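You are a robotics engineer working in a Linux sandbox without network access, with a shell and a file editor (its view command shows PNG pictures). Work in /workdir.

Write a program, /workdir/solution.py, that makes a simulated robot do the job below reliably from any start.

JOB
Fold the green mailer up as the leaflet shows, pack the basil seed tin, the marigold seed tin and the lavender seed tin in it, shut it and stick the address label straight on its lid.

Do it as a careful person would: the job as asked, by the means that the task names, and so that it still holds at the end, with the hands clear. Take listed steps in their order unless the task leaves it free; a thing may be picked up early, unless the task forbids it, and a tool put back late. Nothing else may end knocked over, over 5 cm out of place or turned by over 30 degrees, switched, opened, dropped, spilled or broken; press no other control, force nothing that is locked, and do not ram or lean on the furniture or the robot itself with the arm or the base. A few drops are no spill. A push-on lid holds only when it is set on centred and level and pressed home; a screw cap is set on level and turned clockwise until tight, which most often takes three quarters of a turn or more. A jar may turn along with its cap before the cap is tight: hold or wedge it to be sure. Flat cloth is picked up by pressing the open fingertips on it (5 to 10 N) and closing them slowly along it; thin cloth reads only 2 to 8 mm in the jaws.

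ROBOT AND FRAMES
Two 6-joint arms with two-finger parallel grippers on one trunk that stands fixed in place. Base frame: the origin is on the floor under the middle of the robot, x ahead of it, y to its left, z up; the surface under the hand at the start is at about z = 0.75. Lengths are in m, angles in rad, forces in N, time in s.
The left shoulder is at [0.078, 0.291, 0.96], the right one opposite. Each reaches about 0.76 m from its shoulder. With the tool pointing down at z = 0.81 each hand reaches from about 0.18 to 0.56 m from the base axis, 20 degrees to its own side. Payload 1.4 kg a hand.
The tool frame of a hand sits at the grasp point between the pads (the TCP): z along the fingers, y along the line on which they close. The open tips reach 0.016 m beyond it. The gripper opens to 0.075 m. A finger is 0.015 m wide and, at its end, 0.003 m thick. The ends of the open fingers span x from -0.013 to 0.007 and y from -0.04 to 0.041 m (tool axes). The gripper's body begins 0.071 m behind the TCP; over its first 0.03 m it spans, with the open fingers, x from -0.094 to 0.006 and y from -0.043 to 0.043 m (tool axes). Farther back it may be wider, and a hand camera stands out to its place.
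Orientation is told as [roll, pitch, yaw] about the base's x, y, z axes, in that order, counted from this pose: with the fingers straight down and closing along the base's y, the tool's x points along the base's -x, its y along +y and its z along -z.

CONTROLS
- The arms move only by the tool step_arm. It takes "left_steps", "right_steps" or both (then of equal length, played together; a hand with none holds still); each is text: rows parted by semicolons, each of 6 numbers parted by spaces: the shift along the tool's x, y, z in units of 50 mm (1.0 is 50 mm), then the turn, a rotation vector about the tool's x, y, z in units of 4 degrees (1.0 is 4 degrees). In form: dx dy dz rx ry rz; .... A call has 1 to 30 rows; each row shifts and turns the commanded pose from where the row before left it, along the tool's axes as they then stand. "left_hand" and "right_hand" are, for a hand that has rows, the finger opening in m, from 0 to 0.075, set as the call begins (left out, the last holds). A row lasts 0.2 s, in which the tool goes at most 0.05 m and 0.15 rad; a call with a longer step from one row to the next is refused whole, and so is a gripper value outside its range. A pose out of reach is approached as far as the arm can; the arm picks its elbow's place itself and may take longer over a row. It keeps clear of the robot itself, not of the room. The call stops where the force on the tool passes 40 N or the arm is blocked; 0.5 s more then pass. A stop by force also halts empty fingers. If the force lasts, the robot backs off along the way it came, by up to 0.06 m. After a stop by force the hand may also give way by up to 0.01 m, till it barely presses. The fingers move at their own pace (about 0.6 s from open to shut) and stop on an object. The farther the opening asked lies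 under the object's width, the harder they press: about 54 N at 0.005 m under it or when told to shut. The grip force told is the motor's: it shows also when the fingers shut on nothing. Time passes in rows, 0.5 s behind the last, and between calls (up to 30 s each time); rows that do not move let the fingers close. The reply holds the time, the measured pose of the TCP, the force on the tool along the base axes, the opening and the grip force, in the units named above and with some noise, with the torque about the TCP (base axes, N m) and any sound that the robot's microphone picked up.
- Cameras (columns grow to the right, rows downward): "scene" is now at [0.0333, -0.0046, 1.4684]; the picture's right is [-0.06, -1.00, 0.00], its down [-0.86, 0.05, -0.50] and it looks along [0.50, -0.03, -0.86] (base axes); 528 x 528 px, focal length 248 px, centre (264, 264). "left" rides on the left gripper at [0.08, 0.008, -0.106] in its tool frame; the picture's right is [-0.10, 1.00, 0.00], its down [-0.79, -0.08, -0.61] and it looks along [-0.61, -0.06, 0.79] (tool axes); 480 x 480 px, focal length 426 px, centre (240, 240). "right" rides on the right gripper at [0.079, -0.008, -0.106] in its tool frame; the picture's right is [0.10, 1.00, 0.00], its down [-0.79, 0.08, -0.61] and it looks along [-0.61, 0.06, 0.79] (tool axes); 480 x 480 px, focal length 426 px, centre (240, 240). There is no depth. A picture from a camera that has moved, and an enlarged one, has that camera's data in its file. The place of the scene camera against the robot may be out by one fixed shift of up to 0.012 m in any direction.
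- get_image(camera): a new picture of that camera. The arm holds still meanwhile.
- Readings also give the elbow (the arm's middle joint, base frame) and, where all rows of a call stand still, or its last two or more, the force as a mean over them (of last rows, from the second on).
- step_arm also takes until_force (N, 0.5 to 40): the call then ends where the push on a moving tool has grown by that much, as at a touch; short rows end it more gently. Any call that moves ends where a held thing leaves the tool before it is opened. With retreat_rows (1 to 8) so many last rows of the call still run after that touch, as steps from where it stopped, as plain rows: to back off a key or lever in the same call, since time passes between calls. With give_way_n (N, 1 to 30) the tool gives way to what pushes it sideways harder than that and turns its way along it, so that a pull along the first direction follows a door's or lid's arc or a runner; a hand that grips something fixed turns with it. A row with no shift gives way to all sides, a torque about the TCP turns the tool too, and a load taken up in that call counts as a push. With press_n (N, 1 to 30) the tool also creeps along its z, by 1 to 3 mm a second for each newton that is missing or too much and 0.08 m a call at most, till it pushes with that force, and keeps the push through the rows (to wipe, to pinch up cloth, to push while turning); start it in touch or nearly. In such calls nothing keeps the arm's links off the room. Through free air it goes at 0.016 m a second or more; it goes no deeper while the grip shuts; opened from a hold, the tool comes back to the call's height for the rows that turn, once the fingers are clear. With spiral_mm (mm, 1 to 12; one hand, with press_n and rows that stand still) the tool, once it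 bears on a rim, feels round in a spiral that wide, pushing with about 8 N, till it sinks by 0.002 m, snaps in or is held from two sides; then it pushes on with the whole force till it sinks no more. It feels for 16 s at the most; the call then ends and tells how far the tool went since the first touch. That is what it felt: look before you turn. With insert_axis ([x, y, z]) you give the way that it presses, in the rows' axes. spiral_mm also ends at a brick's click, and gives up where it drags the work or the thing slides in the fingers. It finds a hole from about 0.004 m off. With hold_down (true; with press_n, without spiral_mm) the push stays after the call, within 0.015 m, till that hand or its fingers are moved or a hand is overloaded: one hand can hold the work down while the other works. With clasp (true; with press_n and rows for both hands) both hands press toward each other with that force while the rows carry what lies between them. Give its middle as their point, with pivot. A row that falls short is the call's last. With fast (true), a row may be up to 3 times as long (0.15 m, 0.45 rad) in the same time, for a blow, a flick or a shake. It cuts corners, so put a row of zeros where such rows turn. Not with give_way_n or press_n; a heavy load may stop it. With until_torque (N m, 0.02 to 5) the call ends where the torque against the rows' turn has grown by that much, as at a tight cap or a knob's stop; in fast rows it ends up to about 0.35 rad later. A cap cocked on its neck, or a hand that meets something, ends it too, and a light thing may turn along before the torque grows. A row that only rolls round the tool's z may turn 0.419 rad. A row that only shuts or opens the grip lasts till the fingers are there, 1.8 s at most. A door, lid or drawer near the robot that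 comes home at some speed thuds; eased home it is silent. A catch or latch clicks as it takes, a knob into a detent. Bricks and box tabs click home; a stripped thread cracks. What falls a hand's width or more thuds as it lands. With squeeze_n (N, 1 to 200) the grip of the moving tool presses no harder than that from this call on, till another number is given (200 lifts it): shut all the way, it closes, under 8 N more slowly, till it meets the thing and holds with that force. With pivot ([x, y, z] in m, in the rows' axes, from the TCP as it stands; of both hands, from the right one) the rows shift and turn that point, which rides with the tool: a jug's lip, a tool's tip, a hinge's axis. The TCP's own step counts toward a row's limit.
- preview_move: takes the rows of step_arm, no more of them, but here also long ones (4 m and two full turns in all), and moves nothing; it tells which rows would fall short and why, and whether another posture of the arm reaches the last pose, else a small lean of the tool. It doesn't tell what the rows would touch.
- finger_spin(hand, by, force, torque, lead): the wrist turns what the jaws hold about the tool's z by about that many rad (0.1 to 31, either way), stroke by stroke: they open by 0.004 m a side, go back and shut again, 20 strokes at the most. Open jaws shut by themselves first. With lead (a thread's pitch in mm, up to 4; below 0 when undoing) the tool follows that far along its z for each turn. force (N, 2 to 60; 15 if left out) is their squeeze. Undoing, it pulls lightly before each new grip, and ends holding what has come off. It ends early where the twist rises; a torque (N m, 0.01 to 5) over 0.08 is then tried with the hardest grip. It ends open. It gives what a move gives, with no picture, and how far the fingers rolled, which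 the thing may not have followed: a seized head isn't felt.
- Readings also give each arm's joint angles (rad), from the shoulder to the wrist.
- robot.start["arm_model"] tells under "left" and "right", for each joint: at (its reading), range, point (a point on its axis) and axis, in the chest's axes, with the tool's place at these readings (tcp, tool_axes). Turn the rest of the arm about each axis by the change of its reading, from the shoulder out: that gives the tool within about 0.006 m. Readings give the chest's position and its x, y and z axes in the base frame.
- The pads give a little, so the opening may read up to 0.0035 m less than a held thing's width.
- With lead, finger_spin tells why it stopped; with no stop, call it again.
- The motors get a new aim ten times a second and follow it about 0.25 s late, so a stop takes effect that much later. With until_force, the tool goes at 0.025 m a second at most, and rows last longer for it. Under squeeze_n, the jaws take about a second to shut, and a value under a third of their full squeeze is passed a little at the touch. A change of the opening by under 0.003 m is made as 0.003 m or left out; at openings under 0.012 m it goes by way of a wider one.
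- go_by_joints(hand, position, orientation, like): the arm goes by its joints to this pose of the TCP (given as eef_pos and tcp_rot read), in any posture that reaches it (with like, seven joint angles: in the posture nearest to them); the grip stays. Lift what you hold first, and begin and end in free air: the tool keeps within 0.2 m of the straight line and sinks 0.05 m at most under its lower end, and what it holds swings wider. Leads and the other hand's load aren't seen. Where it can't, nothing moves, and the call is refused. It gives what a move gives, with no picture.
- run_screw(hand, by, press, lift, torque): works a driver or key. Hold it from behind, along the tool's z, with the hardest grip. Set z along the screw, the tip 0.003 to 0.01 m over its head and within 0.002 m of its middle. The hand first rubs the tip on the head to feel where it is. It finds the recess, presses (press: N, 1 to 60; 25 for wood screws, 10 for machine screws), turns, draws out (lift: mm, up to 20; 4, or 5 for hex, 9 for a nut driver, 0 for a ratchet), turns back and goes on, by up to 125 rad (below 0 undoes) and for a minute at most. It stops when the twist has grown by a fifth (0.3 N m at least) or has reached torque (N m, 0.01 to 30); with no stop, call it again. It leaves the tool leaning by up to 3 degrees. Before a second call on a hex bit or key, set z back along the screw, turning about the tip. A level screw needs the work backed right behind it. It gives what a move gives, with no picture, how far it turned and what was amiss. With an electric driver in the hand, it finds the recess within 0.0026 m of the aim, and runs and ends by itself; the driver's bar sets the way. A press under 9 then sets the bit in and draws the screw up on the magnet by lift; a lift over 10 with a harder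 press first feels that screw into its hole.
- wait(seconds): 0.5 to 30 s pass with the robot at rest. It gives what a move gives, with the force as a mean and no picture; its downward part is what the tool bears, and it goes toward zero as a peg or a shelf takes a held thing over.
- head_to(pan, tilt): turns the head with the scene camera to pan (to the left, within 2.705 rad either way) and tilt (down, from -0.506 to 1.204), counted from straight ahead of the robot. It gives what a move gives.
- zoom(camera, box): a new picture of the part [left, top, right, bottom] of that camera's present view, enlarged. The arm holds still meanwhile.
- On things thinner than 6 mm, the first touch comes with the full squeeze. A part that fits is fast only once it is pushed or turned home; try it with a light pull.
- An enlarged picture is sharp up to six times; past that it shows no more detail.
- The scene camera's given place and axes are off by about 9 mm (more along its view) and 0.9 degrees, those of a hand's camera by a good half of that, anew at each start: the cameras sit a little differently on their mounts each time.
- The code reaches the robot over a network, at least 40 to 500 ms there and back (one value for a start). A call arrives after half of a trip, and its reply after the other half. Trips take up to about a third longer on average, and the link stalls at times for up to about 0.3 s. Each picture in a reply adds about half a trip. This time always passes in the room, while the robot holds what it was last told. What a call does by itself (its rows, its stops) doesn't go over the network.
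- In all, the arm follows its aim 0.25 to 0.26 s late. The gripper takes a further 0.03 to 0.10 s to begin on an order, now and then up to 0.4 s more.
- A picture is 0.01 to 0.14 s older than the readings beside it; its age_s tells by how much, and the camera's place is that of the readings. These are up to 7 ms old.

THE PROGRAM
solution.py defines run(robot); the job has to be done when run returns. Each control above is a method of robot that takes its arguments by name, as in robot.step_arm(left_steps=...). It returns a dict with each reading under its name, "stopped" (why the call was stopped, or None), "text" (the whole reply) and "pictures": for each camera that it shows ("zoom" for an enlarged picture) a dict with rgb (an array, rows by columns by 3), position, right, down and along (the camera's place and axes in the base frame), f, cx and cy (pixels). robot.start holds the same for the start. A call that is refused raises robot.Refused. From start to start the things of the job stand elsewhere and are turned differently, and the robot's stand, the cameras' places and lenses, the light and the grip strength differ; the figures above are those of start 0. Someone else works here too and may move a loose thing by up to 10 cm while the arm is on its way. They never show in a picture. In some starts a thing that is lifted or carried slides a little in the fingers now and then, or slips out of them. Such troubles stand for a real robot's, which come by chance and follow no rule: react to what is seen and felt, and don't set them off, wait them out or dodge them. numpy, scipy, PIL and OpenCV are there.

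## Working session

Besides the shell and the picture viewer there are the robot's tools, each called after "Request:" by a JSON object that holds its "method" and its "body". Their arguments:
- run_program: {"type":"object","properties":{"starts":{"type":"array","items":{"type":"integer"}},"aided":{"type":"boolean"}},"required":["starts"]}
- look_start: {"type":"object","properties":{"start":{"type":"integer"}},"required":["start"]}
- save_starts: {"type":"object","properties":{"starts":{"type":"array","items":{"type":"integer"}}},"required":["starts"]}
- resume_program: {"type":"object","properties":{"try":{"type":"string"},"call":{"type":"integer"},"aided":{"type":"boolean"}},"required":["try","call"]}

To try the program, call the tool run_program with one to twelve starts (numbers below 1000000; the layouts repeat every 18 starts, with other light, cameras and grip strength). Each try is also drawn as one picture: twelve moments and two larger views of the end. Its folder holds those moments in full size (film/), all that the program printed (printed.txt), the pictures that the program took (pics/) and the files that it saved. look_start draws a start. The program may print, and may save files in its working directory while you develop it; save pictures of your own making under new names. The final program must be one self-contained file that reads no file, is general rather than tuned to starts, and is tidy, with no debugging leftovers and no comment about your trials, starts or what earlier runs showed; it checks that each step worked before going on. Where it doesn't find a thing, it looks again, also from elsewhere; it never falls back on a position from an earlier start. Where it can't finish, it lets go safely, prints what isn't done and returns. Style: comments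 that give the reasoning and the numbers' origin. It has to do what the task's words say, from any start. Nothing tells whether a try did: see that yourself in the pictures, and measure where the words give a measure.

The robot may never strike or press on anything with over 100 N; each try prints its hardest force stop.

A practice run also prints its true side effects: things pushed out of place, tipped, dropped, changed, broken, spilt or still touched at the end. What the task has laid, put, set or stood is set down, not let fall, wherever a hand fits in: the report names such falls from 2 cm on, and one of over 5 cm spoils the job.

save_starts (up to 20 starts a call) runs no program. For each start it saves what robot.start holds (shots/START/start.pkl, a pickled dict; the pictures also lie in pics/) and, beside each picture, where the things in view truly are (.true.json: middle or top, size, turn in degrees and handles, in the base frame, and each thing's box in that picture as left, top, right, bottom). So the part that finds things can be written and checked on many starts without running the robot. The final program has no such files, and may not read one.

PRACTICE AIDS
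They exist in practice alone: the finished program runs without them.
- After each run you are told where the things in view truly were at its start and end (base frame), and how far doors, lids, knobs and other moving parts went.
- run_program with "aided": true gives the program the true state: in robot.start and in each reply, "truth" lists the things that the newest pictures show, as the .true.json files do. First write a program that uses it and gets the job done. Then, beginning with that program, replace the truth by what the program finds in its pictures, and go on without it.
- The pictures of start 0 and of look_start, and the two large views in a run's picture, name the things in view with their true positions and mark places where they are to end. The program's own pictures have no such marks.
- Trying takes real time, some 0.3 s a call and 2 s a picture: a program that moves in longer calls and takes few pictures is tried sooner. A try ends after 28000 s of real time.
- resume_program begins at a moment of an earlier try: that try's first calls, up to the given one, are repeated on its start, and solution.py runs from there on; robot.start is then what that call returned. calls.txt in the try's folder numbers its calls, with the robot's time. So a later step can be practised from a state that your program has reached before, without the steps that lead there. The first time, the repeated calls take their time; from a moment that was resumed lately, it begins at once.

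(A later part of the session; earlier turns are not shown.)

```bash
cd /workdir; cat src/e_job.py | sed -n 1,420p
```

```text
# ---------------------------------------------------------------- the job

MAX_TRIES = 6  # for each step
CARD = .6, 4  # card reads about 1.5 in the jaws, and empty jaws read 0


class Moved(Exception):
    """The mailer has been put elsewhere for a step, which has to begin with a new look."""


class Worker(Watcher):
    """Moves in the box frame."""

    def go(self, side, goal, width=None):
        self.travel(side, self.frame @ goal, self.blocks(), width)

    def to(self, side, *goals, **options):
        self.move({side: [self.frame @ goal for goal in goals]}, **options)

    def force_to(self, side, goals, limit, **options):
        self.follow({side: [self.frame @ goal for goal in goals]}, limit, **options)

    def at(self, side):
        return inverse(self.frame) @ self.hands[side].wanted

    def reach(self, side, goal):
        """Along the fingers to a pose close to something: the last of the way slowly."""
        self.to(side, goal @ back_off(12))
        self.settle(side, rounds=2)
        self.to(side, goal, step=4, keep=True)

    def lift_off(self, side, height=70):
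        self.press(side, 0 * Z, rows=3)
        self.to(side, shift(0, 0, height) @ self.at(side))

    def let_go_floor(self, side):
        self.press(side, 0 * Z, rows=3)
        self.to(side, shift(0, 0, 15) @ self.at(side) @ back_off(65))

    def set_down(self, side, goal, width, force, above=65, back=0):
        """Puts the fingertips on the card and presses."""
        self.go(side, shift(0, 0, above) @ goal @ back_off(back), width)
        if not self.hands[-side].push.any():
            self.glance()
        self.to(side, shift(0, 0, 7) @ goal)
        self.settle(side)
        self.to(side, goal, step=4, keep=True)
        self.press(side, -force * Z)

    def hold(self, role, above=65):
        self.set_down(role.side, role.tip, 0, role.force, above)

    def floor_holds(self, side, force):
        return holds(side, [(side * 25, 0, 2), (side * 50, 0, 2)], force, self.angles)

    def pinch(self, side, what):
        self.grip(side, 0)
        log(self, 'pinched', side)  #D
        if not CARD[0] < self.hands[side].width < CARD[1]:
            raise Trouble(f"the jaws did not get hold of the {what}")

    def place_for(self, *parts):
        """The best team for each part of a step. If the arms lack room, the mailer is moved instead."""
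        placer, now = Placer(self.arms, self.things.values(), self.edge, self.angles), place_of(self.frame)
        rating, chosen = placer.cast(parts, now)
        if rating > (.6 if self.moves < 2 else .25 if self.moves < 4 else 0):
            say('place', now.round(), '%.2f' % rating)  #D
            return chosen
        goal, best = placer.best(parts, now)
        say('place', now.round(), '%.2f' % rating, goal.round(), '%.2f' % best)  #D
        if rating > .6 * best:
            return chosen
        if not best or self.moves > 7:
            raise Trouble("there is no place on the table at which the arms reach")
        by_wall = self.angles["front"] > 60 and not lid_down(self.angles)
        try:
            way, team = placer.way(now, goal, (wall_grips if by_wall else drag_grips)(self.angles))
        except Trouble:
            if chosen:
                return chosen
            raise
        (self.carry if by_wall else self.drag)(box_frame(*way.T), *team)
        raise Moved

    def best_way(self, side, ways, width, thing):
        """ways holds lists of poses (base frame) for taking something off a thing; the key of the one with the most room."""
        placer = Placer(self.arms, [self.things[name] for name in self.things if name != thing], self.edge, self.angles)
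        roles = [Role(side, [(inverse(self.frame) @ tip, width) for tip in poses], how=key) for key, poses in ways.items()]
        rating, chosen = placer.cast([alone(*roles)], place_of(self.frame))
        say('way %.2f' % rating, chosen and chosen[0][0].how)  #D
        if not chosen:
            raise Trouble(f"the {NAME[side]} hand does not reach the {thing}")
        return chosen[0][0].how

    def drag(self, frames, *team):
        """Pressed fingertips take the card along. They creep on it by about 1 mm a second, so the way is
        made briskly, and the soft arms are helped by a level push as great as the table's friction."""
        for role in team:
            self.hold(role, above=40)
        goals = self.joint_goals({role.side: [frame @ role.tip for frame in frames[:0:-3][::-1]] for role in team}, 9)
        for first in [*range(0, len(goals[RIGHT]), 4), -1]:
            runs, pushes = {side: run[first:][:4] for side, run in goals.items()}, {}
            for role in team:
                hand = self.hands[role.side]
                ahead = (hand.arm.tip(runs[role.side][-1]) - hand.tip)[:3, 3] * (1, 1, 0)
                # A hand that has fallen behind is pushed harder, and relieved of the load that its lag adds.
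                extra = np.clip([*hand.lag[:2] / 8, (hand.force[2] - role.force) / 2], -3, 3)
                pushes[role.side] = role.force * (.55 * ahead / max(np.linalg.norm(ahead), 6) - Z) + extra
            self.play(runs, pushes=pushes)
            say('    ', first, *[(self.hands[s].lag[:2].round(), self.hands[s].force[2].round()) for s in goals])  #D
        self.frame = frames[-1]
        log(self, 'slid', RIGHT, LEFT)  #D
        self.play({side: run[-1:] * 3 for side, run in goals.items()}, pushes={side: 0 * Z for side in goals})
        self.move({side: shift(0, 0, 40) @ self.hands[side].wanted for side in goals})
        self.park(RIGHT, LEFT)

    def carry(self, frames, role):
        """Held by its front wall and lifted a little, the mailer slides on its far end and nothing digs in."""
        side, ((tip, width), (before, _)) = role.side, role.poses
        self.go(side, before, width)
        self.glance()
        self.to(side, tip)
        self.settle(side)
        self.pinch(side, "front wall")
        self.follow({side: [frame @ shift(0, 0, 4) @ tip for frame in frames[1:]]}, 6, step=12, rows=5, free=Z)
        self.frame = frames[-1]
        self.to(side, tip, keep=True)
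        self.settle(side, within=2)
        log(self, 'slid', side)  #D
        self.grip(side, width)
        self.to(side, before)
        self.park(side)

    def pry(self, side, edge, times=1):
        """Each time leaves more of a bend. The finger with the greater load stays put, and that has to be
        the heel. If the jaws fall shut, how far the heel slid tells how to lean the hand next time."""
        hand, first = self.hands[side], edge.first_tilt
        for _ in range(8):
            self.set_down(side, edge.pry(first), edge.span + 6, PRY_FORCE, above=25)
            before = hand.tip[:3, 3]
            self.grip(side, 0, squeeze=12)
            slid = (hand.tip[:3, 3] - before) @ self.frame[:3, :3] @ edge.outward + (edge.span + 6 - hand.width) / 2
            log(self, 'squeezed %.1f slid %.1f' % (first, slid), side)  #D
            self.to(side, *[edge.pry(first + tilt) for tilt in (1, 2, 3, 4, 5, 6, 8)], keep=True)
            if hand.width > 28:
                self.to(side, edge.pry(first + 30), step=7, keep=True)
                self.call("wait", seconds=1.5)
            if hand.width > 28:
                times -= 1
            elif CARD[0] < hand.width < CARD[1]:
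                times = 0  # the flap has shot up between the jaws
            else:
                first += .8 if slid > 10 else -.8
            log(self, 'pried', side)  #D
            self.press(side, 0 * Z, rows=3)
            self.to(side, shift(0, 0, 25) @ self.at(side), widths={side: edge.span + 12}, step=4)
            log(self, 'pry rest', side)  #D
            if not times:
                return
        raise Trouble("the edge of a flap could not be pried up")

    def get_under(self, side, edge):
        """Feels for the table beside the pried edge, then slides a fingertip just above it under the edge."""
        self.go(side, edge.lift(-9, 35), edge.opening)
        self.to(side, edge.lift(-9, 6))
        self.settle(side)
        self.to(side, edge.lift(-9, -2), step=4, keep=True)
        z = float(np.clip(-self.hands[side].lag[2], -1, 6))
        log(self, 'touch z=%.1f' % z, side)  #D
        self.to(side, edge.lift(-9, z), keep=True)
        self.force_to(side, [edge.lift(4, z)], 4, step=4, free=Z)
        self.settle(side, free=Z)
        log(self, 'under', side)  #D


class Job(Worker):
    def __init__(self, robot):
        super().__init__(robot)
        self.tries, self.moves, self.wing_bends = Counter(), 0, {}
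        self.in_jaws, self.laid, self.rubbed = None, False, False  # of the label; in_jaws is the grip on it

    def fold_front(self):
        workers = [edge.role(side, (edge.lift(-9, 0), 40), (front_arc(edge, 90), 40), (front_arc(edge, 150), 40))
                   for edge in FRONT_EDGES for side in (LEFT, RIGHT) if side * edge.point[0] > 0]
        holders = [role for side in (RIGHT, LEFT) for role in holds(side, [(side * 60, 20, 2)], 16, {"front": 150})]
        (worker, holder), = self.place_for(teams(workers, holders))
        side, edge, angle = worker.side, worker.how, self.angles["front"]
        say('   ', NAME[side], edge.point, edge.upright.round(2), edge.slope, 'holder', holder.tip[:3, 2].round(2), holder.tip[:3, 0].round(2))  #D
        self.hold(holder)
        if angle < 14:
            self.pry(side, edge, 2 if angle < 9 else 1)
        if angle < 30:
            self.get_under(side, edge)
        else:
            self.go(side, front_arc(edge, angle - 20) @ back_off(50), edge.opening)
            self.reach(side, front_arc(edge, angle - 20))
        self.force_to(side, [front_arc(edge, a) for a in np.arange(149, max(10, angle - 20), -5)[::-1]], 12)
        self.settle(side, 12)
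        snap(self, 'set', side, -side)  #D
        self.call("wait", seconds=10)
        self.to(side, *[front_arc(edge, a) for a in range(130, 69, -10)])
        self.to(side, shift(0, -10, 50) @ self.at(side))
        self.angles["front"] = 86
        self.lift_off(-side)
        self.park(side, -side)

    def take_flat_lid(self):
        """One finger lifts tuck, lid and back wall from below, until the jaws can slide on over the tuck."""
        def rim(angles):
            return apply(panel_poses(angles)["tuck"], edge.point)

        def lifted(more, deep, width=40):
            # The lid's crease yields 0.72 as much as the wall's.
            _, y, z = rim({"back": back + more, "lid": lid + .72 * more, "tuck": max(self.angles["tuck"], 14)})
            tip = edge.lift(edge.point[1] - y, z)
            return tip @ shift(0, np.sign(tip[1, 1]) * (40 - width) / 2, deep)

        edge, back, lid = TUCK_EDGE, self.angles["back"], self.angles["lid"]
        height, most = rim(self.angles)[2], (45 - back - lid) / 1.72
        if most < 2:
            grasp = lid_grasp(back, lid)
            wide = shift(*(rim(self.angles) - rim({**self.angles, "tuck": 0})) / 2) @ grasp
            self.go(RIGHT, wide @ back_off(80), 56)
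            self.to(RIGHT, wide, grasp)
            return self.pinch(RIGHT, "lid")
        if height < 9:
            self.pry(RIGHT, edge)
        first = 2 if height < 35 else -3
        if height < 35:
            self.get_under(RIGHT, edge)
        else:
            self.go(RIGHT, lifted(first, -40), edge.opening)
        self.force_to(RIGHT, [lifted(more, 12) for more in np.linspace(first, most, 5)], 4, step=12, rows=3)
        snap(self, 'lifted', RIGHT, LEFT, at=(0, 120, 60))  #D
        self.to(RIGHT, lifted(most, 58), step=8)
        self.settle(RIGHT)
        self.to(RIGHT, lifted(most, 58, 10), widths={RIGHT: 12}, step=6)
        self.pinch(RIGHT, "lid")

    def fold_back(self):
        worker = TUCK_EDGE.role(RIGHT, (TUCK_EDGE.lift(-9, 0), 40), (lid_grasp(30, 22), 40), (lid_grasp(150, -80), 2))
        (_, holder), = self.place_for(teams([worker], holds(LEFT, [(x, -17, 2) for x in (0, -40, 40)], 16, {"front": 88, "back": 150, "lid": -80})))
        self.hold(holder)
        self.take_flat_lid()
        # Pulled straight, back wall and lid tell how far from the floor's crease the jaws hold.
        x = self.at(RIGHT)[0, 3]
        self.force_to(RIGHT, [lid_grasp(60, 0, x)], 6, step=10)
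        self.press(RIGHT, self.frame[:3, :3] @ (0, 3, 5))
        held = inverse(self.frame) @ self.hands[RIGHT].tip
        y = FLOOR_Y + np.hypot(held[1, 3] - FLOOR_Y, held[2, 3] - MID)
        say('felt', x, y)  #D
        self.press(RIGHT, 0 * Z, rows=2)

        def holding(*keys):
            return [lid_grasp(back, lid, x, y) for back, lid in along(keys, 6)]

        keys = [(60, 0), (110, -48), (150, -80)]
        self.force_to(RIGHT, holding(*keys), 12, step=10)
        self.settle(RIGHT, 12)
        log(self, 'set', RIGHT, LEFT)  #D
        self.call("wait", seconds=10)
        self.to(RIGHT, *holding(keys[-1], (88, -38)))
        log(self, 'back', RIGHT)  #D
        self.grip(RIGHT, 40)
        self.to(RIGHT, self.at(RIGHT) @ back_off(75))
        self.angles.update(back=84, lid=-41, tuck=8)
        self.lift_off(LEFT)
        self.park(RIGHT, LEFT)

    def fold_ear(self, side, wall):
        def sweep(first, last):
            return [ear_push(side, wall, a, self.angles[wall]) for a in np.linspace(first, last, 2 + int(abs(last - first) / 10))]

        now = self.angles[wall + " ear", side]
        poses = sweep(min(now, 60) - 21, 155)
        # The leaning fingers have to pass behind an ear that is bent back.
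        poses[0] = shift(0, np.sign(PANELS[wall][1][1]) * max(0, -10 - now) / 2, 0) @ poses[0]
        worker = Role(side, [(tip, 0) for tip in (poses[0] @ back_off(65), *poses[::6], poses[-1])])
        (_, holder), = self.place_for(teams([worker], self.floor_holds(-side, 12)))
        self.hold(holder)
        self.go(side, poses[0] @ back_off(65), 0)
        self.reach(side, poses[0])
        # The joints turn back here, which upsets the height; that is set right before the tips touch.
        self.to(side, poses[1], step=4, keep=True)
        self.settle(side)
        log(self, 'behind', side)  #D
        self.force_to(side, poses[2:], 6, rows=3)
        self.settle(side, 6)
        log(self, 'ear', side)  #D
        self.call("wait", seconds=10)
        self.to(side, *[shift(0, 0, 13 - tip[2, 3]) @ tip for tip in sweep(145, 65)])
        self.to(side, self.at(side) @ back_off(55))
        self.angles[wall + " ear", side] = 88
        self.lift_off(-side)
        self.park(side, -side)

    def stand_wall(self, side, wall, seconds=.5):
        now = self.angles[wall]
        self.go(side, ear_grasp(side, wall, now) @ back_off(45), 36)
        self.reach(side, ear_grasp(side, wall, now))
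        self.pinch(side, "ear")
        self.force_to(side, [ear_grasp(side, wall, a) for a in np.linspace(now, 94, 5)], 6)
        self.settle(side, 6)
        self.call("wait", seconds=seconds)
        log(self, 'stood', side)  #D
        self.grip(side, 30)
        self.to(side, self.at(side) @ back_off(45))
        self.angles[wall] = 88
        log(self, 'left', side)  #D

    def raise_wall(self, side, wall):
        """Once an ear is folded in, its wall can't be bent past upright; one that has sunk is stood up by that ear."""
        worker = Role(side, [(ear_grasp(side, wall, a) @ back_off(way), 36) for a in (self.angles[wall], 94) for way in (0, 45)])
        (_, holder), = self.place_for(teams([worker], self.floor_holds(-side, 12)))
        self.hold(holder)
        self.stand_wall(side, wall, 10)
        self.lift_off(-side)

    def place_for_side(self, side):
        """The roles of the other hand: on the floor while the wall is rolled, and farther off while it is pressed home."""
        roller = side_edge(side).role(side, (rim_push(side, 9, 6, 9), 0), (face_push(side, 160), 0), (inner_grasp(side, 60, 45), 0),
                                      (straddle(side, 10, 44, 36, 74), 74), (straddle(side, 90, 18, 0, 7), 7))
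        presser = Role(side, [(ridge_press(side, swing, 30), 58) for swing in (82, 0)], 24)
        far = [Role(-side, [(ridge_hold(-side), 0)], 10)] if self.angles["outer", -side] > 80 else holds(-side, [(-side * 125, 0, 2)], 10, self.angles)
        return [team[1] for team in self.place_for(teams([roller], self.floor_holds(-side, 18)), teams([presser], far))]

    def crease_roll(self, side):
        self.hold(self.place_for_side(side)[0])
        if self.angles["top", side] + self.angles["inner", side] < 15:
            self.pry(side, side_edge(side))
        beside = rim_push(side, 9, 6, 9)
        self.go(side, shift(0, 0, 35) @ beside, 0)
        self.to(side, shift(0, 0, 6) @ beside)
        self.settle(side)
        self.to(side, shift(0, 0, -5) @ beside, step=4, keep=True)
        z = float(np.clip(-3 - self.hands[side].lag[2], -3, 3))
        log(self, 'touch z=%.1f' % z, side)  #D
        self.to(side, shift(0, 0, z) @ beside, keep=True)
        self.force_to(side, [shift(0, 0, z) @ rim_push(side, 9, 6)], 4, step=4, free=Z)
        self.press(side, -4 * side * self.frame[:3, 0])
        self.force_to(side, [rim_push(side, roll, 6) for roll in range(15, 51, 7)], 8)
        log(self, 'r50', side)  #D
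        # From 60 degrees on the rim can slide up the finger, which is then safe from slipping over it.
        self.force_to(side, [rim_push(side, *key) for key in along([(50, 6), (62, 9), (80, 20)], 2)], 8, step=5)
        log(self, 'r78', side)  #D
        self.force_to(side, [face_push(side, roll) for roll in (105, 116, 127, 138, 149, 160)], 8, rows=3, pushes={side: 0 * Z})
        log(self, 'r160', side)  #D
        self.call("wait", seconds=10)
        self.to(side, *[face_push(side, roll) for roll in range(145, 69, -15)])
        self.to(side, self.at(side) @ back_off(45))
        self.angles["inner", side] = 87
        log(self, 'released', side)  #D
        self.lift_off(-side)
        self.park(side, -side)

    def lift_outer_wall(self, side):
        self.go(side, inner_grasp(side, 0, 86) @ back_off(45), 36)
        self.reach(side, inner_grasp(side, 0, 86))
        self.pinch(side, "inner wall")
        self.force_to(side, [inner_grasp(side, *key) for key in along([(0, 86), (60, 45)], 7)], 6, rows=3)
        log(self, 'lifted', side)  #D
        self.call("wait", seconds=6)
        self.to(side, *[inner_grasp(side, *key) for key in along([(60, 45), (28, 78)], 4)])
        self.grip(side, 30)
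        self.to(side, self.at(side) @ back_off(40))
        self.angles.update({("outer", side): 32, ("inner", side): 78})
        log(self, 'let go', side)  #D

    def close_side(self, side):
        first = shift(side * 8, 0, 0) @ straddle(side, 18, 40, 36, 74)
        self.go(side, first @ back_off(60), 74)
        self.reach(side, first)
        self.force_to(side, [straddle(side, outer, 37, 36, 74) for outer in range(20, 91, 10)], 6, rows=3)
        log(self, 'upright', side)  #D
        for key in along([(37, 36, 74), (37, 36, 56), (35, 25, 42), (26, 16, 36), (24, 7, 24), (24, 0, 7)], 2):
            self.force_to(side, [straddle(side, 90, *key)], 8, step=4, rows=3, widths={side: key[2]})
        self.grip(side, 0)
        log(self, 'squeezed', side, -side)  #D
        self.angles.update({(name, side): 90 for name in ("outer", "top", "inner", "front ear", "back ear")}, front=89, back=89, lid=-44)

    def press_home(self, side, holder):
        self.press(side, -4 * Z)
        self.let_go_floor(-side)
        self.hold(holder, above=40)
        log(self, 'far hold', -side)  #D
        # The inner finger stays low for as long as it can: higher up, the wall's spring would lift it.
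        outward = side * self.frame[:3, 0]
        for width in (14, 28, 43, 58):
            self.force_to(side, [ridge_press(side, 0, 30, width)], 4, step=4, rows=4, widths={side: width}, pushes={side: 2 * outward})
        log(self, 'opened', side)  #D
        self.force_to(side, [ridge_press(side, *key) for key in ((20, 31), (40, 32), (60, 34), (82, 35))], 5, rows=3, pushes={side: 3 * outward})
        # With less than about 6 N, the wall stays a few degrees open and its tabs miss their slots.
        self.press(side, 7 * outward)
        snap(self, 'swung', side, at=(side * 90, 0, 30), half=120)  #D
        self.clicks = 0
        self.to(side, ridge_press(side, 82, 26), step=3, keep=True)
        with suppress(Trouble):  # the jolt of a click may stop the call; the next look tells whether the wall holds
            for force in (12, 20, 26, 32):
                self.press(side, 7 * outward - force * Z)
                log(self, 'f%d' % force, side)  #D
                # A hand that stays high stands on a wall that has sprung open, and would slip off it under more force.
                if self.clicks > 1 or self.hands[side].lag[2] < -1:
                    break
        self.lift_off(side, 50)
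        self.lift_off(-side, 50)
        self.park(side, -side)

    def fold_side(self, side):
        near, far = self.place_for_side(side)
        self.hold(near)
        for wall in ("front", "back"):
            if self.angles[wall] < 84:
                self.stand_wall(side, wall)
        if self.angles["outer", side] < 22:
            self.lift_outer_wall(side)
        self.close_side(side)
        self.press_home(side, far)
```

```bash
cd /workdir; cat src/e_job.py | sed -n 420,800p
```

```text
    @property
    def opened(self):
        return 180 - self.angles["back"] - self.angles["lid"]

    def lid_team(self, side, out, *more):
        first = over_tuck(side, out, self.opened, 0)
        taker = Role(side, [(tip, 60) for tip in (first @ back_off(55), first, tuck_grasp(side, out))] + [(tip, 2) for tip in more])
        return [(taker, Role(-side, [(ridge_hold(-side, -22), 0)], 14))]

    def take_lid(self, side, out):
        """One hand holds the tray down, the other pulls the lid upright and pinches its tuck."""
        poses = [over_tuck(side, out, opened, self.angles["tuck"]) for opened in np.linspace(self.opened, 90, 5)]
        self.set_down(-side, ridge_hold(-side, -22), 0, 14, above=40)
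        self.go(side, poses[0] @ back_off(55), 60)
        self.to(side, *poses, tuck_grasp(side, out))
        self.settle(side)
        self.pinch(side, "lid")
        self.settle(side, within=2)
        snap(self, 'lid', side, -side, at=(0, 40, 100))  #D
        self.angles["lid"], self.angles["tuck"] = 90 - self.angles["back"], 0

    def fold_wing(self, side):
        def sweep(first, last):
            return np.linspace(first, last, 2 + int(abs(last - first) / 10))

        def on_wing(angles):
            # The held lid bows by up to 10 mm at its top, and 0.65 as much where the wing is pushed.
            bow = (inverse(self.frame) @ self.hands[-side].tip - tuck_grasp(-side, 42))[1, 3]
            return [shift(0, .65 * bow, 0) @ push(side, angle) for angle in angles]

        # A crease keeps about 0.64 of any further bend. To pass between side wall and tuck, a wing has to rest at 86 to 97.
        now = self.angles["wing", side]
        if now > 92:
            push, first, bend, last = wing_pull, now + 25, 90, now + 20
        else:
            push, first, bend, last = wing_push, min(now, 85) - 28, 157, 60
            if side in self.wing_bends and now > 60:
                bend = min(172, self.wing_bends[side] + (92 - now) / .64)
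        poses = [push(side, angle) for angle in sweep(first, bend)]
        pusher = Role(side, [(tip, 0) for tip in (poses[0] @ back_off(45), *poses[::6], poses[-1])])
        self.place_for(self.lid_team(-side, 42), [(pusher, Role(-side, [(tuck_grasp(-side, 42), 2)]))])
        self.take_lid(-side, 42)
        # The push holds the mailer on the table. Through a lid that leaned forward, it would tip the mailer.
        self.to(-side, tuck_grasp(-side, 42, 93), pushes={-side: -4 * Z})
        self.lift_off(side, 25)
        self.go(side, on_wing([first])[0] @ back_off(45))
        self.reach(side, *on_wing([first]))
        log(self, 'behind', side, -side)  #D
        for angles in (*np.array_split(sweep(first, bend)[1:], 3), [bend]):
            self.force_to(side, on_wing(angles), 6, rows=3)
        self.settle(side, 6)
        snap(self, 'wing %.0f' % bend, side, -side, at=(0, 40, 100))  #D
        self.call("wait", seconds=10)
        self.wing_bends[side] = bend
        self.to(side, *on_wing(sweep(bend, last)[1:]))
        self.to(side, self.at(side) @ back_off(45))
        self.angles.update({("wing", side): 88}, lid=-12, tuck=6)
        self.press(-side, 0 * Z, rows=3)
        self.grip(-side, 55)
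        self.to(-side, self.at(-side) @ back_off(55))
        self.park(side, -side)

    def fold_tuck(self, side):
        """Bent no more than this, the tuck rests near 72 and so will press on the front wall and keep the lid shut."""
        keys = [(90, 0), (105, 40), (135, 85), (160, 123)]
        self.place_for(self.lid_team(side, 20, *[tuck_grasp(side, 20, *key) for key in keys[2:]]))
        self.take_lid(side, 20)
        self.force_to(side, [tuck_grasp(side, 20, *key) for key in along(keys, 3)], 6, step=10, rows=3)
        self.settle(side, 6)
        snap(self, 'tuck', side, -side, at=(0, 40, 100))  #D
        self.call("wait", seconds=10)
        self.to(side, *[tuck_grasp(side, 20, *key) for key in along([keys[-1], (131, 72)], 4)])
        self.grip(side, 35)
        self.to(side, self.at(side) @ back_off(50))
        self.angles.update(lid=-41, tuck=72)
        self.lift_off(-side, 40)
        self.park(side, -side)

    def find_tin(self, name):
        """A tin that is not on the tray may have been moved, or have slipped out on its way."""
        def find(picture, point):
            foot = find_tins(picture, self.tray[:3, 3], 90, TRAY_FLOOR).get(name)
            on_tray = foot is not None and np.abs(apply(inverse(self.tray), foot)[:2]).max() < TRAY_SIDE / 2
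            return foot if on_tray else find_tins(picture, point, 170, 0).get(name)

        return self.seek(name + " tin", find, 190, np.linspace(self.tray[:3, 3], self.frame[:3, 3], 3))

    def holds_tin(self):
        return 2 * TIN_RADIUS - 6 < self.hands[LEFT].width < 2 * TIN_RADIUS + 2

    def put_tin(self, place):
        self.move({LEFT: shift(0, 0, 22) @ place})
        self.settle(LEFT)
        self.move({LEFT: shift(0, 0, -2) @ place}, step=5, keep=True)
        self.grip(LEFT, 50)
        self.move({LEFT: shift(0, 0, 70) @ place}, keep=True)

    def pack_tin(self, name):
        hand, place = self.hands[LEFT], TIN_PLACES[name]
        self.place_for(alone(Role(LEFT, [(shift(0, 0, z) @ tip, 50) for tip in TIN_PLACES.values() for z in (0, 75)])))
        foot = self.find_tin(name)
        grasps = {a: tin_grasp(foot, apply(turn(Z, a), unit([*(hand.arm.foot - foot[:2]), 0]))) for a in (0, 30, -30, 60, -60, 90, -90)}
        grasp = grasps[self.best_way(LEFT, {a: [tip, shift(0, 0, 55) @ tip] for a, tip in grasps.items()}, 64, "tray")]
        self.travel(LEFT, shift(0, 0, 50) @ grasp, self.blocks(), 64)
        tinlog(self, 'over', name)  #D
        self.confirm(name + " tin", foot, [seen for seen, _ in find_lids(self.hand_picture(LEFT)[0], foot, 15, foot[2] - TABLE_Z, .18)])
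        self.move({LEFT: shift(0, 0, 20) @ grasp})
        self.settle(LEFT)
        self.move({LEFT: grasp}, step=6, keep=True)
        self.grip(LEFT, 0, squeeze=25)
        tinlog(self, 'tin', name)  #D
        try:
            self.move({LEFT: shift(0, 0, 55) @ grasp})
            if self.holds_tin():
                self.go(LEFT, shift(0, 0, 75) @ place)
                self.glance()
        except Trouble:
            if self.holds_tin():
                self.travel(LEFT, shift(0, 0, 55) @ grasp, self.blocks())
                self.put_tin(grasp)
            raise
        if not self.holds_tin():
            raise Trouble("the tin is not in the jaws")
        tinlog(self, 'above', name)  #D
        self.put_tin(self.frame @ place)
        self.packed.add(name)
        tinlog(self, 'left', name)  #D
        self.park(LEFT)

    def reopen(self):
        """After a try that has missed, the lid rests low and lacks the spring that presses it into the jaws."""
        def lifting(side, first, last):
            return [lid_lift(side, angle) for angle in np.linspace(first, last, 9)]

        def team(side):
            poses = lifting(side, self.opened - 24, 146)
            return Role(side, [(tip, 0) for tip in (poses[0] @ back_off(50), *poses[::4])]), ridge_holder(-side)

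        (worker, holder), = self.place_for([team(RIGHT), team(LEFT)])
        side = worker.side
        self.set_down(-side, holder.tip, 0, holder.force, above=8, back=60)
        self.go(side, worker.tip, 0)
        self.force_to(side, lifting(side, self.opened - 24, 146), 4, step=12, rows=3)
        snap(self, 'reopened', side, -side, at=(0, 40, 100))  #D
        self.call("wait", seconds=10)
        self.to(side, *lifting(side, 146, 85))
        self.to(side, self.at(side) @ back_off(50))
        self.angles["lid"] = -22
        self.lift_off(-side, 40)
        self.park(side, -side)

    def shut_parts(self, side):
        first = shift(0, 20, 0) @ lid_push(side, self.opened, 72, 0)
        held = [first @ back_off(62), first, lid_push(side, 90, 72, 0), lid_push(side, 50, 72, -8), lid_push(side, *wedge(50, 125))]
        return ([(Role(side, [(tip, 60) for tip in held]), ridge_holder(-side))],
                alone(Role(side, [(lid_push(side, *key), key[1]) for key in ((0, 60, 0), wedge(19, 125))], 12)))

    def lead_lid(self, side, tip, width, **options):
        hand = self.hands[side]
        self.force_to(side, [tip], 4, step=5, rows=6, widths={side: width}, **options)
        log(self, 'w%.0f' % width, side)  #D
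        if np.linalg.norm(hand.lag) > 14 or hand.lag[2] < -8 or hand.width > width + 7:
            raise Trouble("the lid did not follow")

    def shut(self, side):
        """The jaws take the corner between lid and tuck, squeeze the tuck inward and lead it down behind the front wall."""
        def through(*keys, **options):
            for key in keys:
                self.lead_lid(side, lid_push(side, *key), key[1], **options)

        # The open mailer is the easier to move, so the place has to suit the label as well.
        holder = self.place_for(*self.shut_parts(side), *self.label_parts())[0][1]
        self.set_down(-side, holder.tip, 0, holder.force, above=8, back=60)
        poses = [lid_push(side, opened, 72, np.interp(opened, [54, 75], [-8, 0])) for opened in np.linspace(self.opened, 54, 10)]
        self.go(side, shift(0, 20, 0) @ poses[0] @ back_off(62), 72)
        self.to(side, shift(0, 20, 0) @ poses[0], *poses)
        self.grip(side, 72, squeeze=10)
        through((53, 62, -10), (52, 52, -10), wedge(50, 80))
        # Without a push toward the lid's crease, the corner slides out of the closing jaws. The tuck clears the front wall from 105 on.
        inward = self.frame[:3, :3] @ (0, cos(50), -sin(50))
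        self.press(side, 2.5 * inward, rows=3)
        through(*[wedge(50, tuck) for tuck in (92, 104, 115, 125)], free=self.frame[:3, 0])
        # The other hand is in a wing's way. Any strain left in the arm would shift the mailer when that hand lets go.
        self.play({side: [self.hands[side].q] * 4}, pushes={side: inward})
        snap(self, 'wedge', side, -side, at=(0, 0, 70), half=130)  #D
        held = inverse(lid_poses(50)["lid"]) @ self.at(side)
        self.press(-side, 0 * Z, rows=3)
        self.to(-side, shift(0, 0, 8) @ self.at(-side), shift(0, 0, 8) @ self.at(-side) @ back_off(70))
        log(self, 'left', side)  #D
        for opened in (43, 35, 27, 19):
            self.lead_lid(side, lid_poses(opened)["lid"] @ held, wedge(50, 125)[1], free=self.frame[:3, 1])
        snap(self, 'in', side, at=(0, 0, 70), half=130)  #D
        through(wedge(19, 106), (18, 42, 18), (15, 52, 6), (8, 60, 0), (0, 60, 0), pushes={side: 0 * Z})
        self.press(side, -12 * Z)
        log(self, 'pressed', side)  #D
        self.grip(side, 60)
        self.stroke_off(side)
        self.park(side, -side)

    def stroke_off(self, side):
        """The tuck holds by friction alone. A finger that drags backward as it leaves lets the lid spring up, so it goes forward."""
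        self.to(side, shift(0, -6, 1) @ self.at(side), step=1.3, pushes={side: 0 * Z})
        self.to(side, shift(0, -8, 50) @ self.at(side), step=8)
        self.angles.update(lid=90, tuck=90)

    def dab_part(self):
        return alone(Role(LEFT, [(lid_touch(LEFT, 0, y), 0) for y in (40, -40)], 9))

    def press_lid(self, ys=(-40,)):
        """Presses on points of the label's middle line. Rubbing would drag the mailer along."""
        self.place_for(self.dab_part())
        self.go(LEFT, shift(0, 0, 60) @ lid_touch(LEFT, 0, ys[0]), 0)
        self.glance()
        for y in ys:
            self.to(LEFT, shift(0, 0, 15) @ lid_touch(LEFT, 0, y), lid_touch(LEFT, 0, y), step=8)
            self.press(LEFT, -9 * Z)
            log(self, 'dab', LEFT)  #D
            if y != ys[-1]:
                self.lift_off(LEFT, 15)
        self.stroke_off(LEFT)
        self.park(LEFT)

    def label_grip(self):
        return self.best_way(RIGHT, {grip: label_peel(self.label, grip) for grip in LABEL_GRIPS}, 30, "feeder")

    def label_parts(self):
        grip = self.in_jaws or self.label_grip()
        first, last = label_lay(45, grip), label_lay(3, grip)
        layer = Role(RIGHT, [(first, 2), (last, 2), (last @ back_off(50), 12)])
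        return [(layer, Role(LEFT, [(lid_touch(LEFT, 0, 12), 0)], 10))], self.dab_part()

    def peel_label(self):
        def find(picture, point):
            return find_label(picture, point, 100, point[2])

        self.note(None, self.seek("label", find, 120, [self.label[:3, 3]]))
        grip, middle = self.label_grip(), self.label[:3, 3]
        before, grasp, *lifting = label_peel(self.label, grip)
        self.travel(RIGHT, before, self.blocks(), 30)
        lablog(self, 'before')  #D
        seen = find_label(self.hand_picture(RIGHT)[0], middle, 65, middle[2])
        self.confirm("label", middle, [seen[:3, 3]] if seen is not None and gap(seen, self.label)[1] < 6 else [])
        self.move({RIGHT: grasp @ back_off(12)})
        self.settle(RIGHT)
        self.move({RIGHT: grasp}, step=6, keep=True)
        self.grip(RIGHT, 0)
        log(self, 'label pinched', RIGHT)  #D
        self.in_jaws = grip
        self.move({RIGHT: lifting}, step=8)
        lablog(self, 'lifted %s' % (grip,))  #D
        # The label is too thin to show in the jaws' reading.
        self.go(RIGHT, shift(0, 0, 50) @ label_lay(47, grip))
        if find(self.zoom(middle, 120), middle) is not None:
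            self.in_jaws = None
            raise Trouble("the label has stayed on its feeder")
        self.peeled = True

    def stick_label(self):
        """The label's far end is put on the lid first, and the rest is lowered onto it."""
        def laid(slope):
            return label_lay(slope, grip)

        if self.in_jaws:
            self.go(RIGHT, shift(0, 0, 50) @ label_lay(47, self.in_jaws))
        else:
            self.place_for(*self.label_parts())
            self.peel_label()
        grip = self.in_jaws
        lablog(self, 'above')  #D
        self.glance()
        self.to(RIGHT, shift(0, 0, 15) @ laid(47))
        self.settle(RIGHT)
        lablog(self, 'close')  #D
        self.in_jaws, self.laid = None, True
        for slope in (47, 35, 22, 14, 9):
            self.to(RIGHT, laid(slope), step=5, keep=True)
            self.settle(RIGHT, 2, rounds=1)
        lablog(self, 'laid')  #D
        # The glue clings to the lower finger, so the other hand holds the label down while it is drawn out.
        self.go(LEFT, shift(0, 0, 40) @ lid_touch(LEFT, 0, 12), 0)
        self.reach(LEFT, lid_touch(LEFT, 0, 12))
        self.press(LEFT, -10 * Z)
        self.grip(RIGHT, 14)
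        self.to(RIGHT, *[shift(0, -way, .3 * way) @ laid(9) for way in (8, 20, 40)], step=6)
        self.to(RIGHT, self.at(RIGHT) @ back_off(40))
        lablog(self, 'drawn')  #D
        self.lift_off(LEFT, 40)
        self.park(RIGHT, LEFT)

    def rub_label(self):
        self.press_lid(range(40, -41, -16))
        self.rubbed = True
        lablog(self, 'done')  #D

    def duties(self):
        """The steps in the leaflet's order: what is to be done, whether it is, and the method with its arguments.
        Angles are seen to within a few degrees, so the finest limits ease with each try."""
        angles, tries = self.angles, self.tries
        for wall, step, newest in (("front", self.fold_front, angles["back"] < 20), ("back", self.fold_back, angles["front ear", RIGHT] < 20)):
            sides = [side for side in (RIGHT, LEFT) if angles[wall + " ear", side] > 60]
            if sides:
                yield f"stand up the {wall} wall", angles[wall] > 64, self.raise_wall, sides[-1], wall
            else:
                yield f"fold up the {wall} wall", angles[wall] > (72 if newest else 55), step
        for side in (RIGHT, LEFT):
            for wall in ("front", "back"):
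                what = f"fold in the {NAME[side]} {wall} ear"
                hidden = angles["outer", side] > 40
                yield what, hidden or angles[wall + " ear", side] > 77 - 2 * tries[what], self.fold_ear, side, wall
        for side in (RIGHT, LEFT):
            roll = angles["top", side] + angles["inner", side]
            yield f"crease the {NAME[side]} inner wall", roll > 65, self.crease_roll, side
            yield f"roll over the {NAME[side]} side wall", roll > 172, self.fold_side, side
        tucked = tuck_folded(angles) or self.packed
        for side in (LEFT, RIGHT):
            what = f"fold in the {NAME[side]} wing"
            yield what, tucked or abs(angles["wing", side] - 92.5) < 3.5 + 1.5 * tries[what], self.fold_wing, side
        yield "fold in the tuck", tucked, self.fold_tuck, RIGHT
        for name in TIN_PLACES:
            yield f"pack the {name} tin", name in self.packed, self.pack_tin, name
        yield "lift the lid for another try", not TUCKED_IN < self.opened < 88, self.reopen
        yield "shut the lid", self.opened <= TUCKED_IN, self.shut, LEFT
        yield "press the lid home", self.opened < 4 + 2 * tries["press the lid home"], self.press_lid
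        yield "stick on the label", self.laid, self.stick_label
        yield "press the label flat on the lid", self.rubbed and self.on_lid is not None, self.rub_label

    def withdraw(self):
        """Lets go of all but the label, and backs out the way the fingers went in. A hand that holds the mailer down goes last."""
        for side, hand in sorted(self.hands.items(), key=lambda item: np.linalg.norm(item[1].push)):
            if np.abs(hand.q - PARKED).max() < .1:
                continue
            widths = {} if side == RIGHT and self.in_jaws else {side: min(hand.width + 12, 75)}
            with suppress(Trouble):
                self.play({side: [hand.q] * 4}, widths, {side: 0 * Z}, squeeze_n=200)
            for up, back in ((10, 55), (45, 0)):
                with suppress(Trouble):
                    self.move({side: shift(0, 0, up) @ hand.tip @ back_off(back)})
        self.park(RIGHT, LEFT)

    def work(self):
        """Does the first step that is not done, looks at what came of it, and so on."""
        while True:
            self.look()
            what, _, step, *arguments = next((duty for duty in self.duties() if not duty[1]), (None, None, None))
            if not what:
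                return
            if self.tries[what] == MAX_TRIES:
                raise Trouble(f"could not {what}")
            begin(self, what)  #D
            try:
                step(*arguments)
            except Moved:
                self.moves += 1
                continue
            except Trouble as trouble:
                print(f"While trying to {what}: {trouble}")
                log(self, 'TROUBLE %s' % trouble, RIGHT, LEFT)  #D
                self.withdraw()
            self.tries[what] += 1
            self.moves = 0

    def give_up(self):
        self.withdraw()
        if self.in_jaws:
            before, grasp, *lifting = label_peel(self.label, self.in_jaws)
            self.travel(RIGHT, lifting[-1], self.blocks())
            self.move({RIGHT: lifting[::-1] + [grasp]}, step=8)
            self.in_jaws = None
            self.withdraw()


def run(robot):
    job = Job(robot)
    try:
        job.survey()
        job.work()
    except Trouble as trouble:
        print(f"Stopped: {trouble}. Not done:", "; ".join(duty[0] for duty in job.duties() if not duty[1]))
        with suppress(Trouble):
            job.give_up()
```

```bash
cd /workdir; cat src/d_moves.py
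```

```text
# ---------------------------------------------------------------- the hands' poses, in the box frame

PARKED = np.array([-.8, -.2, 1.95, 1.15, 1.57, 0])  # joints: drawn back and swung out of the scene camera's view


def lean(right, back):
    """Direction from the fingertips to the wrist of a hand that leans by so many degrees."""
    return unit([np.tan(np.radians(right)), np.tan(np.radians(back)), 1])


def back_off(distance):
    return shift(0, 0, -distance)


def touching(point, back, camera, finger=None, width=0):
    """Pose that has at point the camera-side corner of the fingertip which lies toward finger."""
    axes = hand_pose((0, 0, 0), back, camera)
    across = 0 if finger is None else np.sign(axes[:3, 1] @ finger) * width / 2
    return shift(*(point - apply(axes, (6, across, 0)))) @ axes


def along(keys, parts):
    keys = np.array(keys, float)
    return [a + (b - a) * f for a, b in zip(keys, keys[1:]) for f in np.linspace(0, 1, parts + 1)[1:]]


def holds(side, spots, force, *states, leans=(14, 25, 36), twists=(0, -45, 45, -90, 90)):
    """Shut fingers that press on one of the spots, leaning any way that clears the card in these states."""
    card, roles = Obstacles([panel for angles in states for panel in mailer_blocks(np.eye(4), angles, spots[0][2] + 6)]), []
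    for slope in leans:
        for heading, twist in grid(range(0, 360, 30), twists if slope < 30 else twists[:3]):
            back, camera = (cos(heading) * sin(slope), sin(heading) * sin(slope), cos(slope)), (cos(heading + twist), sin(heading + twist), 0)
            roles += [Role(side, [(touching(np.array(spot), back, np.array(camera)), 0)], force) for spot in spots]
    return [role for role in roles if card.distance(role.balls[:, :3], role.balls[:, 3]) > 3]


def drag_grips(angles):
    """Both hands on the shut lid, or on the flat blank and so far apart that they turn it without slipping."""
    if lid_down(angles):
        return teams(*[holds(side, [(side * 62, 0, 51)], 9, leans=(12, 22), twists=(0, -90, 90)) for side in (RIGHT, LEFT)], 20)
    spots = [(110, 0, 2), (160, 0, 2), (95, 168, 2), (30, 230, 2)]
    rights, lefts = (holds(side, [(side * x, y, z) for x, y, z in spots], 9, angles, leans=(12,), twists=(0, -90, 90)) for side in (RIGHT, LEFT))
    return [(a, b) for a in rights for b in lefts if np.linalg.norm((a.tip - b.tip)[:3, 3]) > 210]


def wall_grips(angles):
    """Pinches on the front wall, beside its thumb notch and clear of the lid."""
    wall, lid = panel_poses(angles)["front"], Obstacles(mailer_blocks(np.eye(4), angles, WALL + 8))
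    tips = [wall @ hand_pose((x, -FLOOR_Y - 25, MID), (sin(out * camera), -cos(out), 0), camera * X)
            for out in (15, 0, 35, -15) for camera in (1, -1) for x in (-35, 35)]
    roles = [Role(side, [(tip, 30), (tip @ back_off(40), 30)]) for tip in tips for side in (RIGHT, LEFT)]
    return alone(*[role for role in roles if lid.distance(role.balls[:, :3], role.balls[:, 3]) > 8])


class Edge:
    """The free edge of a flat flap. A fingertip is too blunt to get under it. So one finger presses on
    the card behind the crease, the other squeezes against the edge and lifts it by friction as the
    hand tilts; the crease keeps enough of that bend for a fingertip."""
    opening = 40

    def __init__(self, point, outward, span, camera, camera_lean, slope=30, first_tilt=-1.8):
        self.point, self.outward, self.span, self.camera, self.slope = np.array(point, float), outward, span, camera, slope
        self.upright, self.first_tilt = Z + camera * np.tan(np.radians(camera_lean)), first_tilt

    def pry(self, tilt):
        # Turned by 4 degrees so that the fingertip's lowest corner meets the edge first.
        heel = self.point - self.span * self.outward + 2 * Z
        flat = touching(heel, self.upright, self.camera, -self.outward, self.span + 6)
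        return turn(cross(self.outward, Z), tilt, heel) @ turn(cross(self.outward, self.camera), 4, heel) @ flat

    def lift(self, inward, z):
        """The hand leans outward by its slope, and the outer fingertip is so far within the flat edge."""
        back = self.upright + self.outward * np.tan(np.radians(self.slope))
        return touching(self.point - inward * self.outward + z * Z, back, self.camera, self.outward, self.opening)

    def role(self, side, *poses):
        return Role(side, [(self.pry(0), self.span + 6), (self.pry(28), self.span), *poses], PRY_FORCE, self)


PRY_FORCE = 18
FRONT_EDGES = [Edge((x, -103, 0), -Y, 62, camera * X, camera_lean, slope)
               for slope in (30, 20) for camera_lean in (16, 28, 5) for x in (-70, 70, -40, 40) for camera in (1, -1)]
# The back wall is folded with the lid pointing to the right: the robot is then toward +x.
TUCK_EDGE = Edge((0, 253.3, 0), Y, 62, X, 10, 35, -2.6)


def side_edge(side):
    return Edge((side * 188.5, -22, 0), side * X, 58, -Y, 14)


def front_arc(edge, angle):
    radius = np.interp(angle, [10, 60], [45, 38])
    return edge.lift(WALL - radius * cos(angle), 1 + radius * sin(angle))


def lid_grasp(back, lid, x=-15, y=TUCK_Y - 11):
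    """The jaws reach over the tuck onto the lid and hold both as one flat piece."""
    return panel_poses({"back": back, "lid": lid})["lid"] @ hand_pose((x, y, MID), (sin(9), cos(9), 0), X)


def ear_push(side, wall, angle, wall_angle):
    """Shut fingers on the outside of an ear of the "front" or "back" wall. A push high up would tip the
    wall inward and jam the ear on the card below it, so the tips begin low and rise. Later they sink
    again, and their drag keeps the wall from being pushed outward."""
    out, end = np.interp(angle, [20, 80], [38, 34]), -1 if wall == "front" else 1
    ear = panel_poses({wall: wall_angle, (wall + " ear", side): angle})[wall + " ear", side]
    x, y, _ = apply(ear, (side * (EAR_X + out), end * (FLOOR_Y + 14), -5))
    at = x, y, np.interp(angle, [0, 55, 150], [11, 25, 15])
    if wall == "front":
        return hand_pose(at, lean(side * 42, np.interp(angle, [10, 150], [-18, 7])), side * X)
    # Held sideways, the hand clears the lid's wing.
    return hand_pose(at, lean(side * np.interp(angle, [40, 120], [42, 28]), np.interp(angle, [10, 150], [4, -33])), -Y)


def ear_grasp(side, wall, wall_angle):
    """Pinch from above on an ear that is folded in."""
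    _, crease, axis, _ = PANELS[wall]
    end = np.sign(crease[1])
    return turn(axis, wall_angle - 90, crease) @ hand_pose((side * EAR_X, end * (FLOOR_Y - 27), 28), lean(0, -12 - 8 * end), -Y)


def inner_wall(side, outer, roll):
    """roll is the angle of the inner wall against the outer one; the narrow top takes little of it."""
    return panel_poses({("outer", side): outer, ("top", side): roll / 8, ("inner", side): roll * 7 / 8})["inner", side]


def on_inner_wall(side, outer, roll, depth):
    return apply(inner_wall(side, outer, roll), (side * (188.5 - depth), -12, 0))


def rim_push(side, roll, overlap, off=0):
    """Shut, upright fingers with the inner wall's rim on their back, so much above the tip. Pushed
    edgewise like this, the inner wall rises and the outer wall stays flat."""
    return touching(on_inner_wall(side, 0, roll, 0) + (side * (3.5 + off), 0, -overlap), lean(0, -14), -Y)


def face_push(side, roll):
    return touching(on_inner_wall(side, 0, roll, 19), lean(side * 25, -14), -Y, -side * X, 6)


def inner_grasp(side, outer, roll):
    return inner_wall(side, outer, roll) @ hand_pose((side * 166.5, -6, MID), (side * cos(14), -sin(14), 0), -Y)


def straddle(side, outer, height, slope, width):
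    """The outer finger's tip on the outer wall, height from its crease; the other finger is over the box."""
    at = apply(turn(-side * Y, outer, (side * FLOOR_X, 0, MID)), (side * (FLOOR_X + height), -12, 0))
    return touching(at, lean(side * slope, -14), -Y, side * X, width)


def ridge_press(side, swing, height, width=58):
    """The inner finger keeps the rolled wall shut with its straight edge, while the open hand swings
    round it by so many degrees until the other finger stands over the wall's ridge."""
    back = lean(side * np.interp(swing, [0, 80], [0, -4]), np.interp(swing, [0, 60], [-14, -28]))
    return touching(np.array([side * 80.5, -18, height]), back, (side * sin(swing), -cos(swing), 0), (-side, -1, 0), width)


def ridge_hold(side, y=0):
    """The sloping side of the shut fingers lies on a finished side wall, the hand well outside the box."""
    return hand_pose((side * 87, y, 52), lean(side * 34, 0), (-side * cos(35), -sin(35), 0)) @ shift(13, 0, 9)


def ridge_holder(side):
    """So far forward, that hold is clear of the wings; it comes and goes under the lid's edge."""
    tip = ridge_hold(side, -33)
    return Role(side, [(tip, 0), (shift(0, 0, 8) @ tip @ back_off(70), 0)], 14)


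def lid_poses(opened, tuck=0):
    """The panels with the tray finished and the lid opened by so many degrees; 90 is upright."""
    return panel_poses({"back": 90, "lid": 90 - opened, "tuck": tuck})


def tuck_grasp(side, out, opened=90, tuck=0):
    """Pinch over the tuck's rim; the hand leans out to its own side by so many degrees."""
    return lid_poses(opened, tuck)["tuck"] @ hand_pose((side * (out - 10), TUCK_Y + 19, MID), (side * sin(out), cos(out), 0), side * X)


def over_tuck(side, out, opened, tuck):
    """The open jaws stand upright over the tuck's rim, the back finger the nearer to it."""
    rim, upright = (apply(lid_poses(*angles)["tuck"], TUCK_EDGE.point) for angles in ((opened, tuck), (90, 0)))
    return shift(*(rim - upright + (opened - 90) * np.array([0, -.3, .1]))) @ tuck_grasp(side, out)


def wing_push(side, angle):
    """Shut fingers on the outside of a wing of the upright lid."""
    wing = panel_poses({"back": 90, ("wing", side): angle})["wing", side]
    at = apply(wing, (side * (WING_X + np.interp(angle, [20, 80], [26, 29])), LID_Y + 60, -5))
    return hand_pose(at, lean(side * 52, np.interp(angle, [0, 150], [8, -35])), side * X)


def wing_pull(side, angle):
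    """Shut fingers on its inside."""
    wing = panel_poses({"back": 90, ("wing", side): angle})["wing", side]
    return touching(apply(wing, (side * (WING_X + 32), LID_Y + 60, 2)), lean(side * 5, -50), side * X)


def lid_push(side, opened, width, forward):
    """The back finger is on the lid's outside, 27 from the tuck's crease, or hooks that crease while
    the lid leans back. The hand leans forward by so many degrees."""
    lid = lid_poses(opened)["lid"]
    at = apply(lid, (side * 10, TUCK_Y - 27, 0)) if opened < 90 else apply(lid, (side * 10, TUCK_Y, 0)) - 25 * Z
    return touching(at, lean(side * 22, -forward), side * X, Y, width)


def lid_lift(side, angle):
    """Shut fingers from the front, their tips on a circle round the lid's crease that meets the tuck's inside near its root."""
    return hand_pose(apply(lid_poses(angle)["lid"], (side * 10, TUCK_Y + 9, MID)), lean(side * 28, -52), side * X)


def wedge(opened, tuck):
    """The arguments of lid_push that put the front fingertip on the tuck, as far from the crease."""
    return opened, 54 * cos(tuck / 2) + 2, tuck / 2 - opened


def tin_grasp(foot, toward):
    """Pinch on a tin that stands at foot; the hand leans 25 degrees toward its camera's side."""
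    return hand_pose(np.add(foot, 6 * Z), Z + np.tan(np.radians(25)) * np.array(toward), np.array(toward))


# The first tin goes to the back, the others in front of it on either side: 7 apart and clear of the wings.
TIN_PLACES = {"basil": tin_grasp((0, 20, 2), -Y), "marigold": tin_grasp((43, -5, 2), -X),
              "lavender": tin_grasp((-43, -5, 2), (-cos(20), -sin(20), 0))}


# The leaflet has the label 20 right of the lid's middle, its long side from front to back.
LABEL_HALF = np.array([30, 47.5, 0])
LABEL_AT = np.array([20, .5, 51])
LABEL_GRIPS = [(40, 1, 0), (45, 1, 0), (40, 1, 10), (45, 1, 10), (40, 1, 20)]  # pitch, camera and swing, the best first


def label_pinch(tip, ahead, pitch, camera, swing):
    """The jaws on the end of a label that runs toward ahead. They slope by pitch and are swung in their
    own plane; camera is 1 to have the camera on the left."""
    return hand_pose(tip, Z * sin(pitch) - ahead * cos(pitch), camera * cross(Z, ahead)) @ turn(Y, swing)


def label_peel(label, grip):
    """The way to the free end of the label on its feeder, the grasp, and the way up and back that peels it off."""
    ahead = label[:3, 0]
    grasp = label_pinch(apply(label, (-32, 0, 2)), ahead, *grip)
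    return [grasp @ back_off(60)] + [shift(*(up * Z - back * ahead)) @ grasp for back, up in ((0, 0), (4, 20), (22, 50), (35, 110))]


def label_lay(slope, grip, free=80):
    """The label's far end is on the lid, and its free length rises to the jaws at this slope."""
    return label_pinch(LABEL_AT + (0, LABEL_HALF[1] - free * cos(slope), free * sin(slope)), Y, *grip)


def lid_touch(side, x, y, out=25, back=0):
    return touching(LABEL_AT + (x, y, 0), lean(side * out, back), side * X)
```

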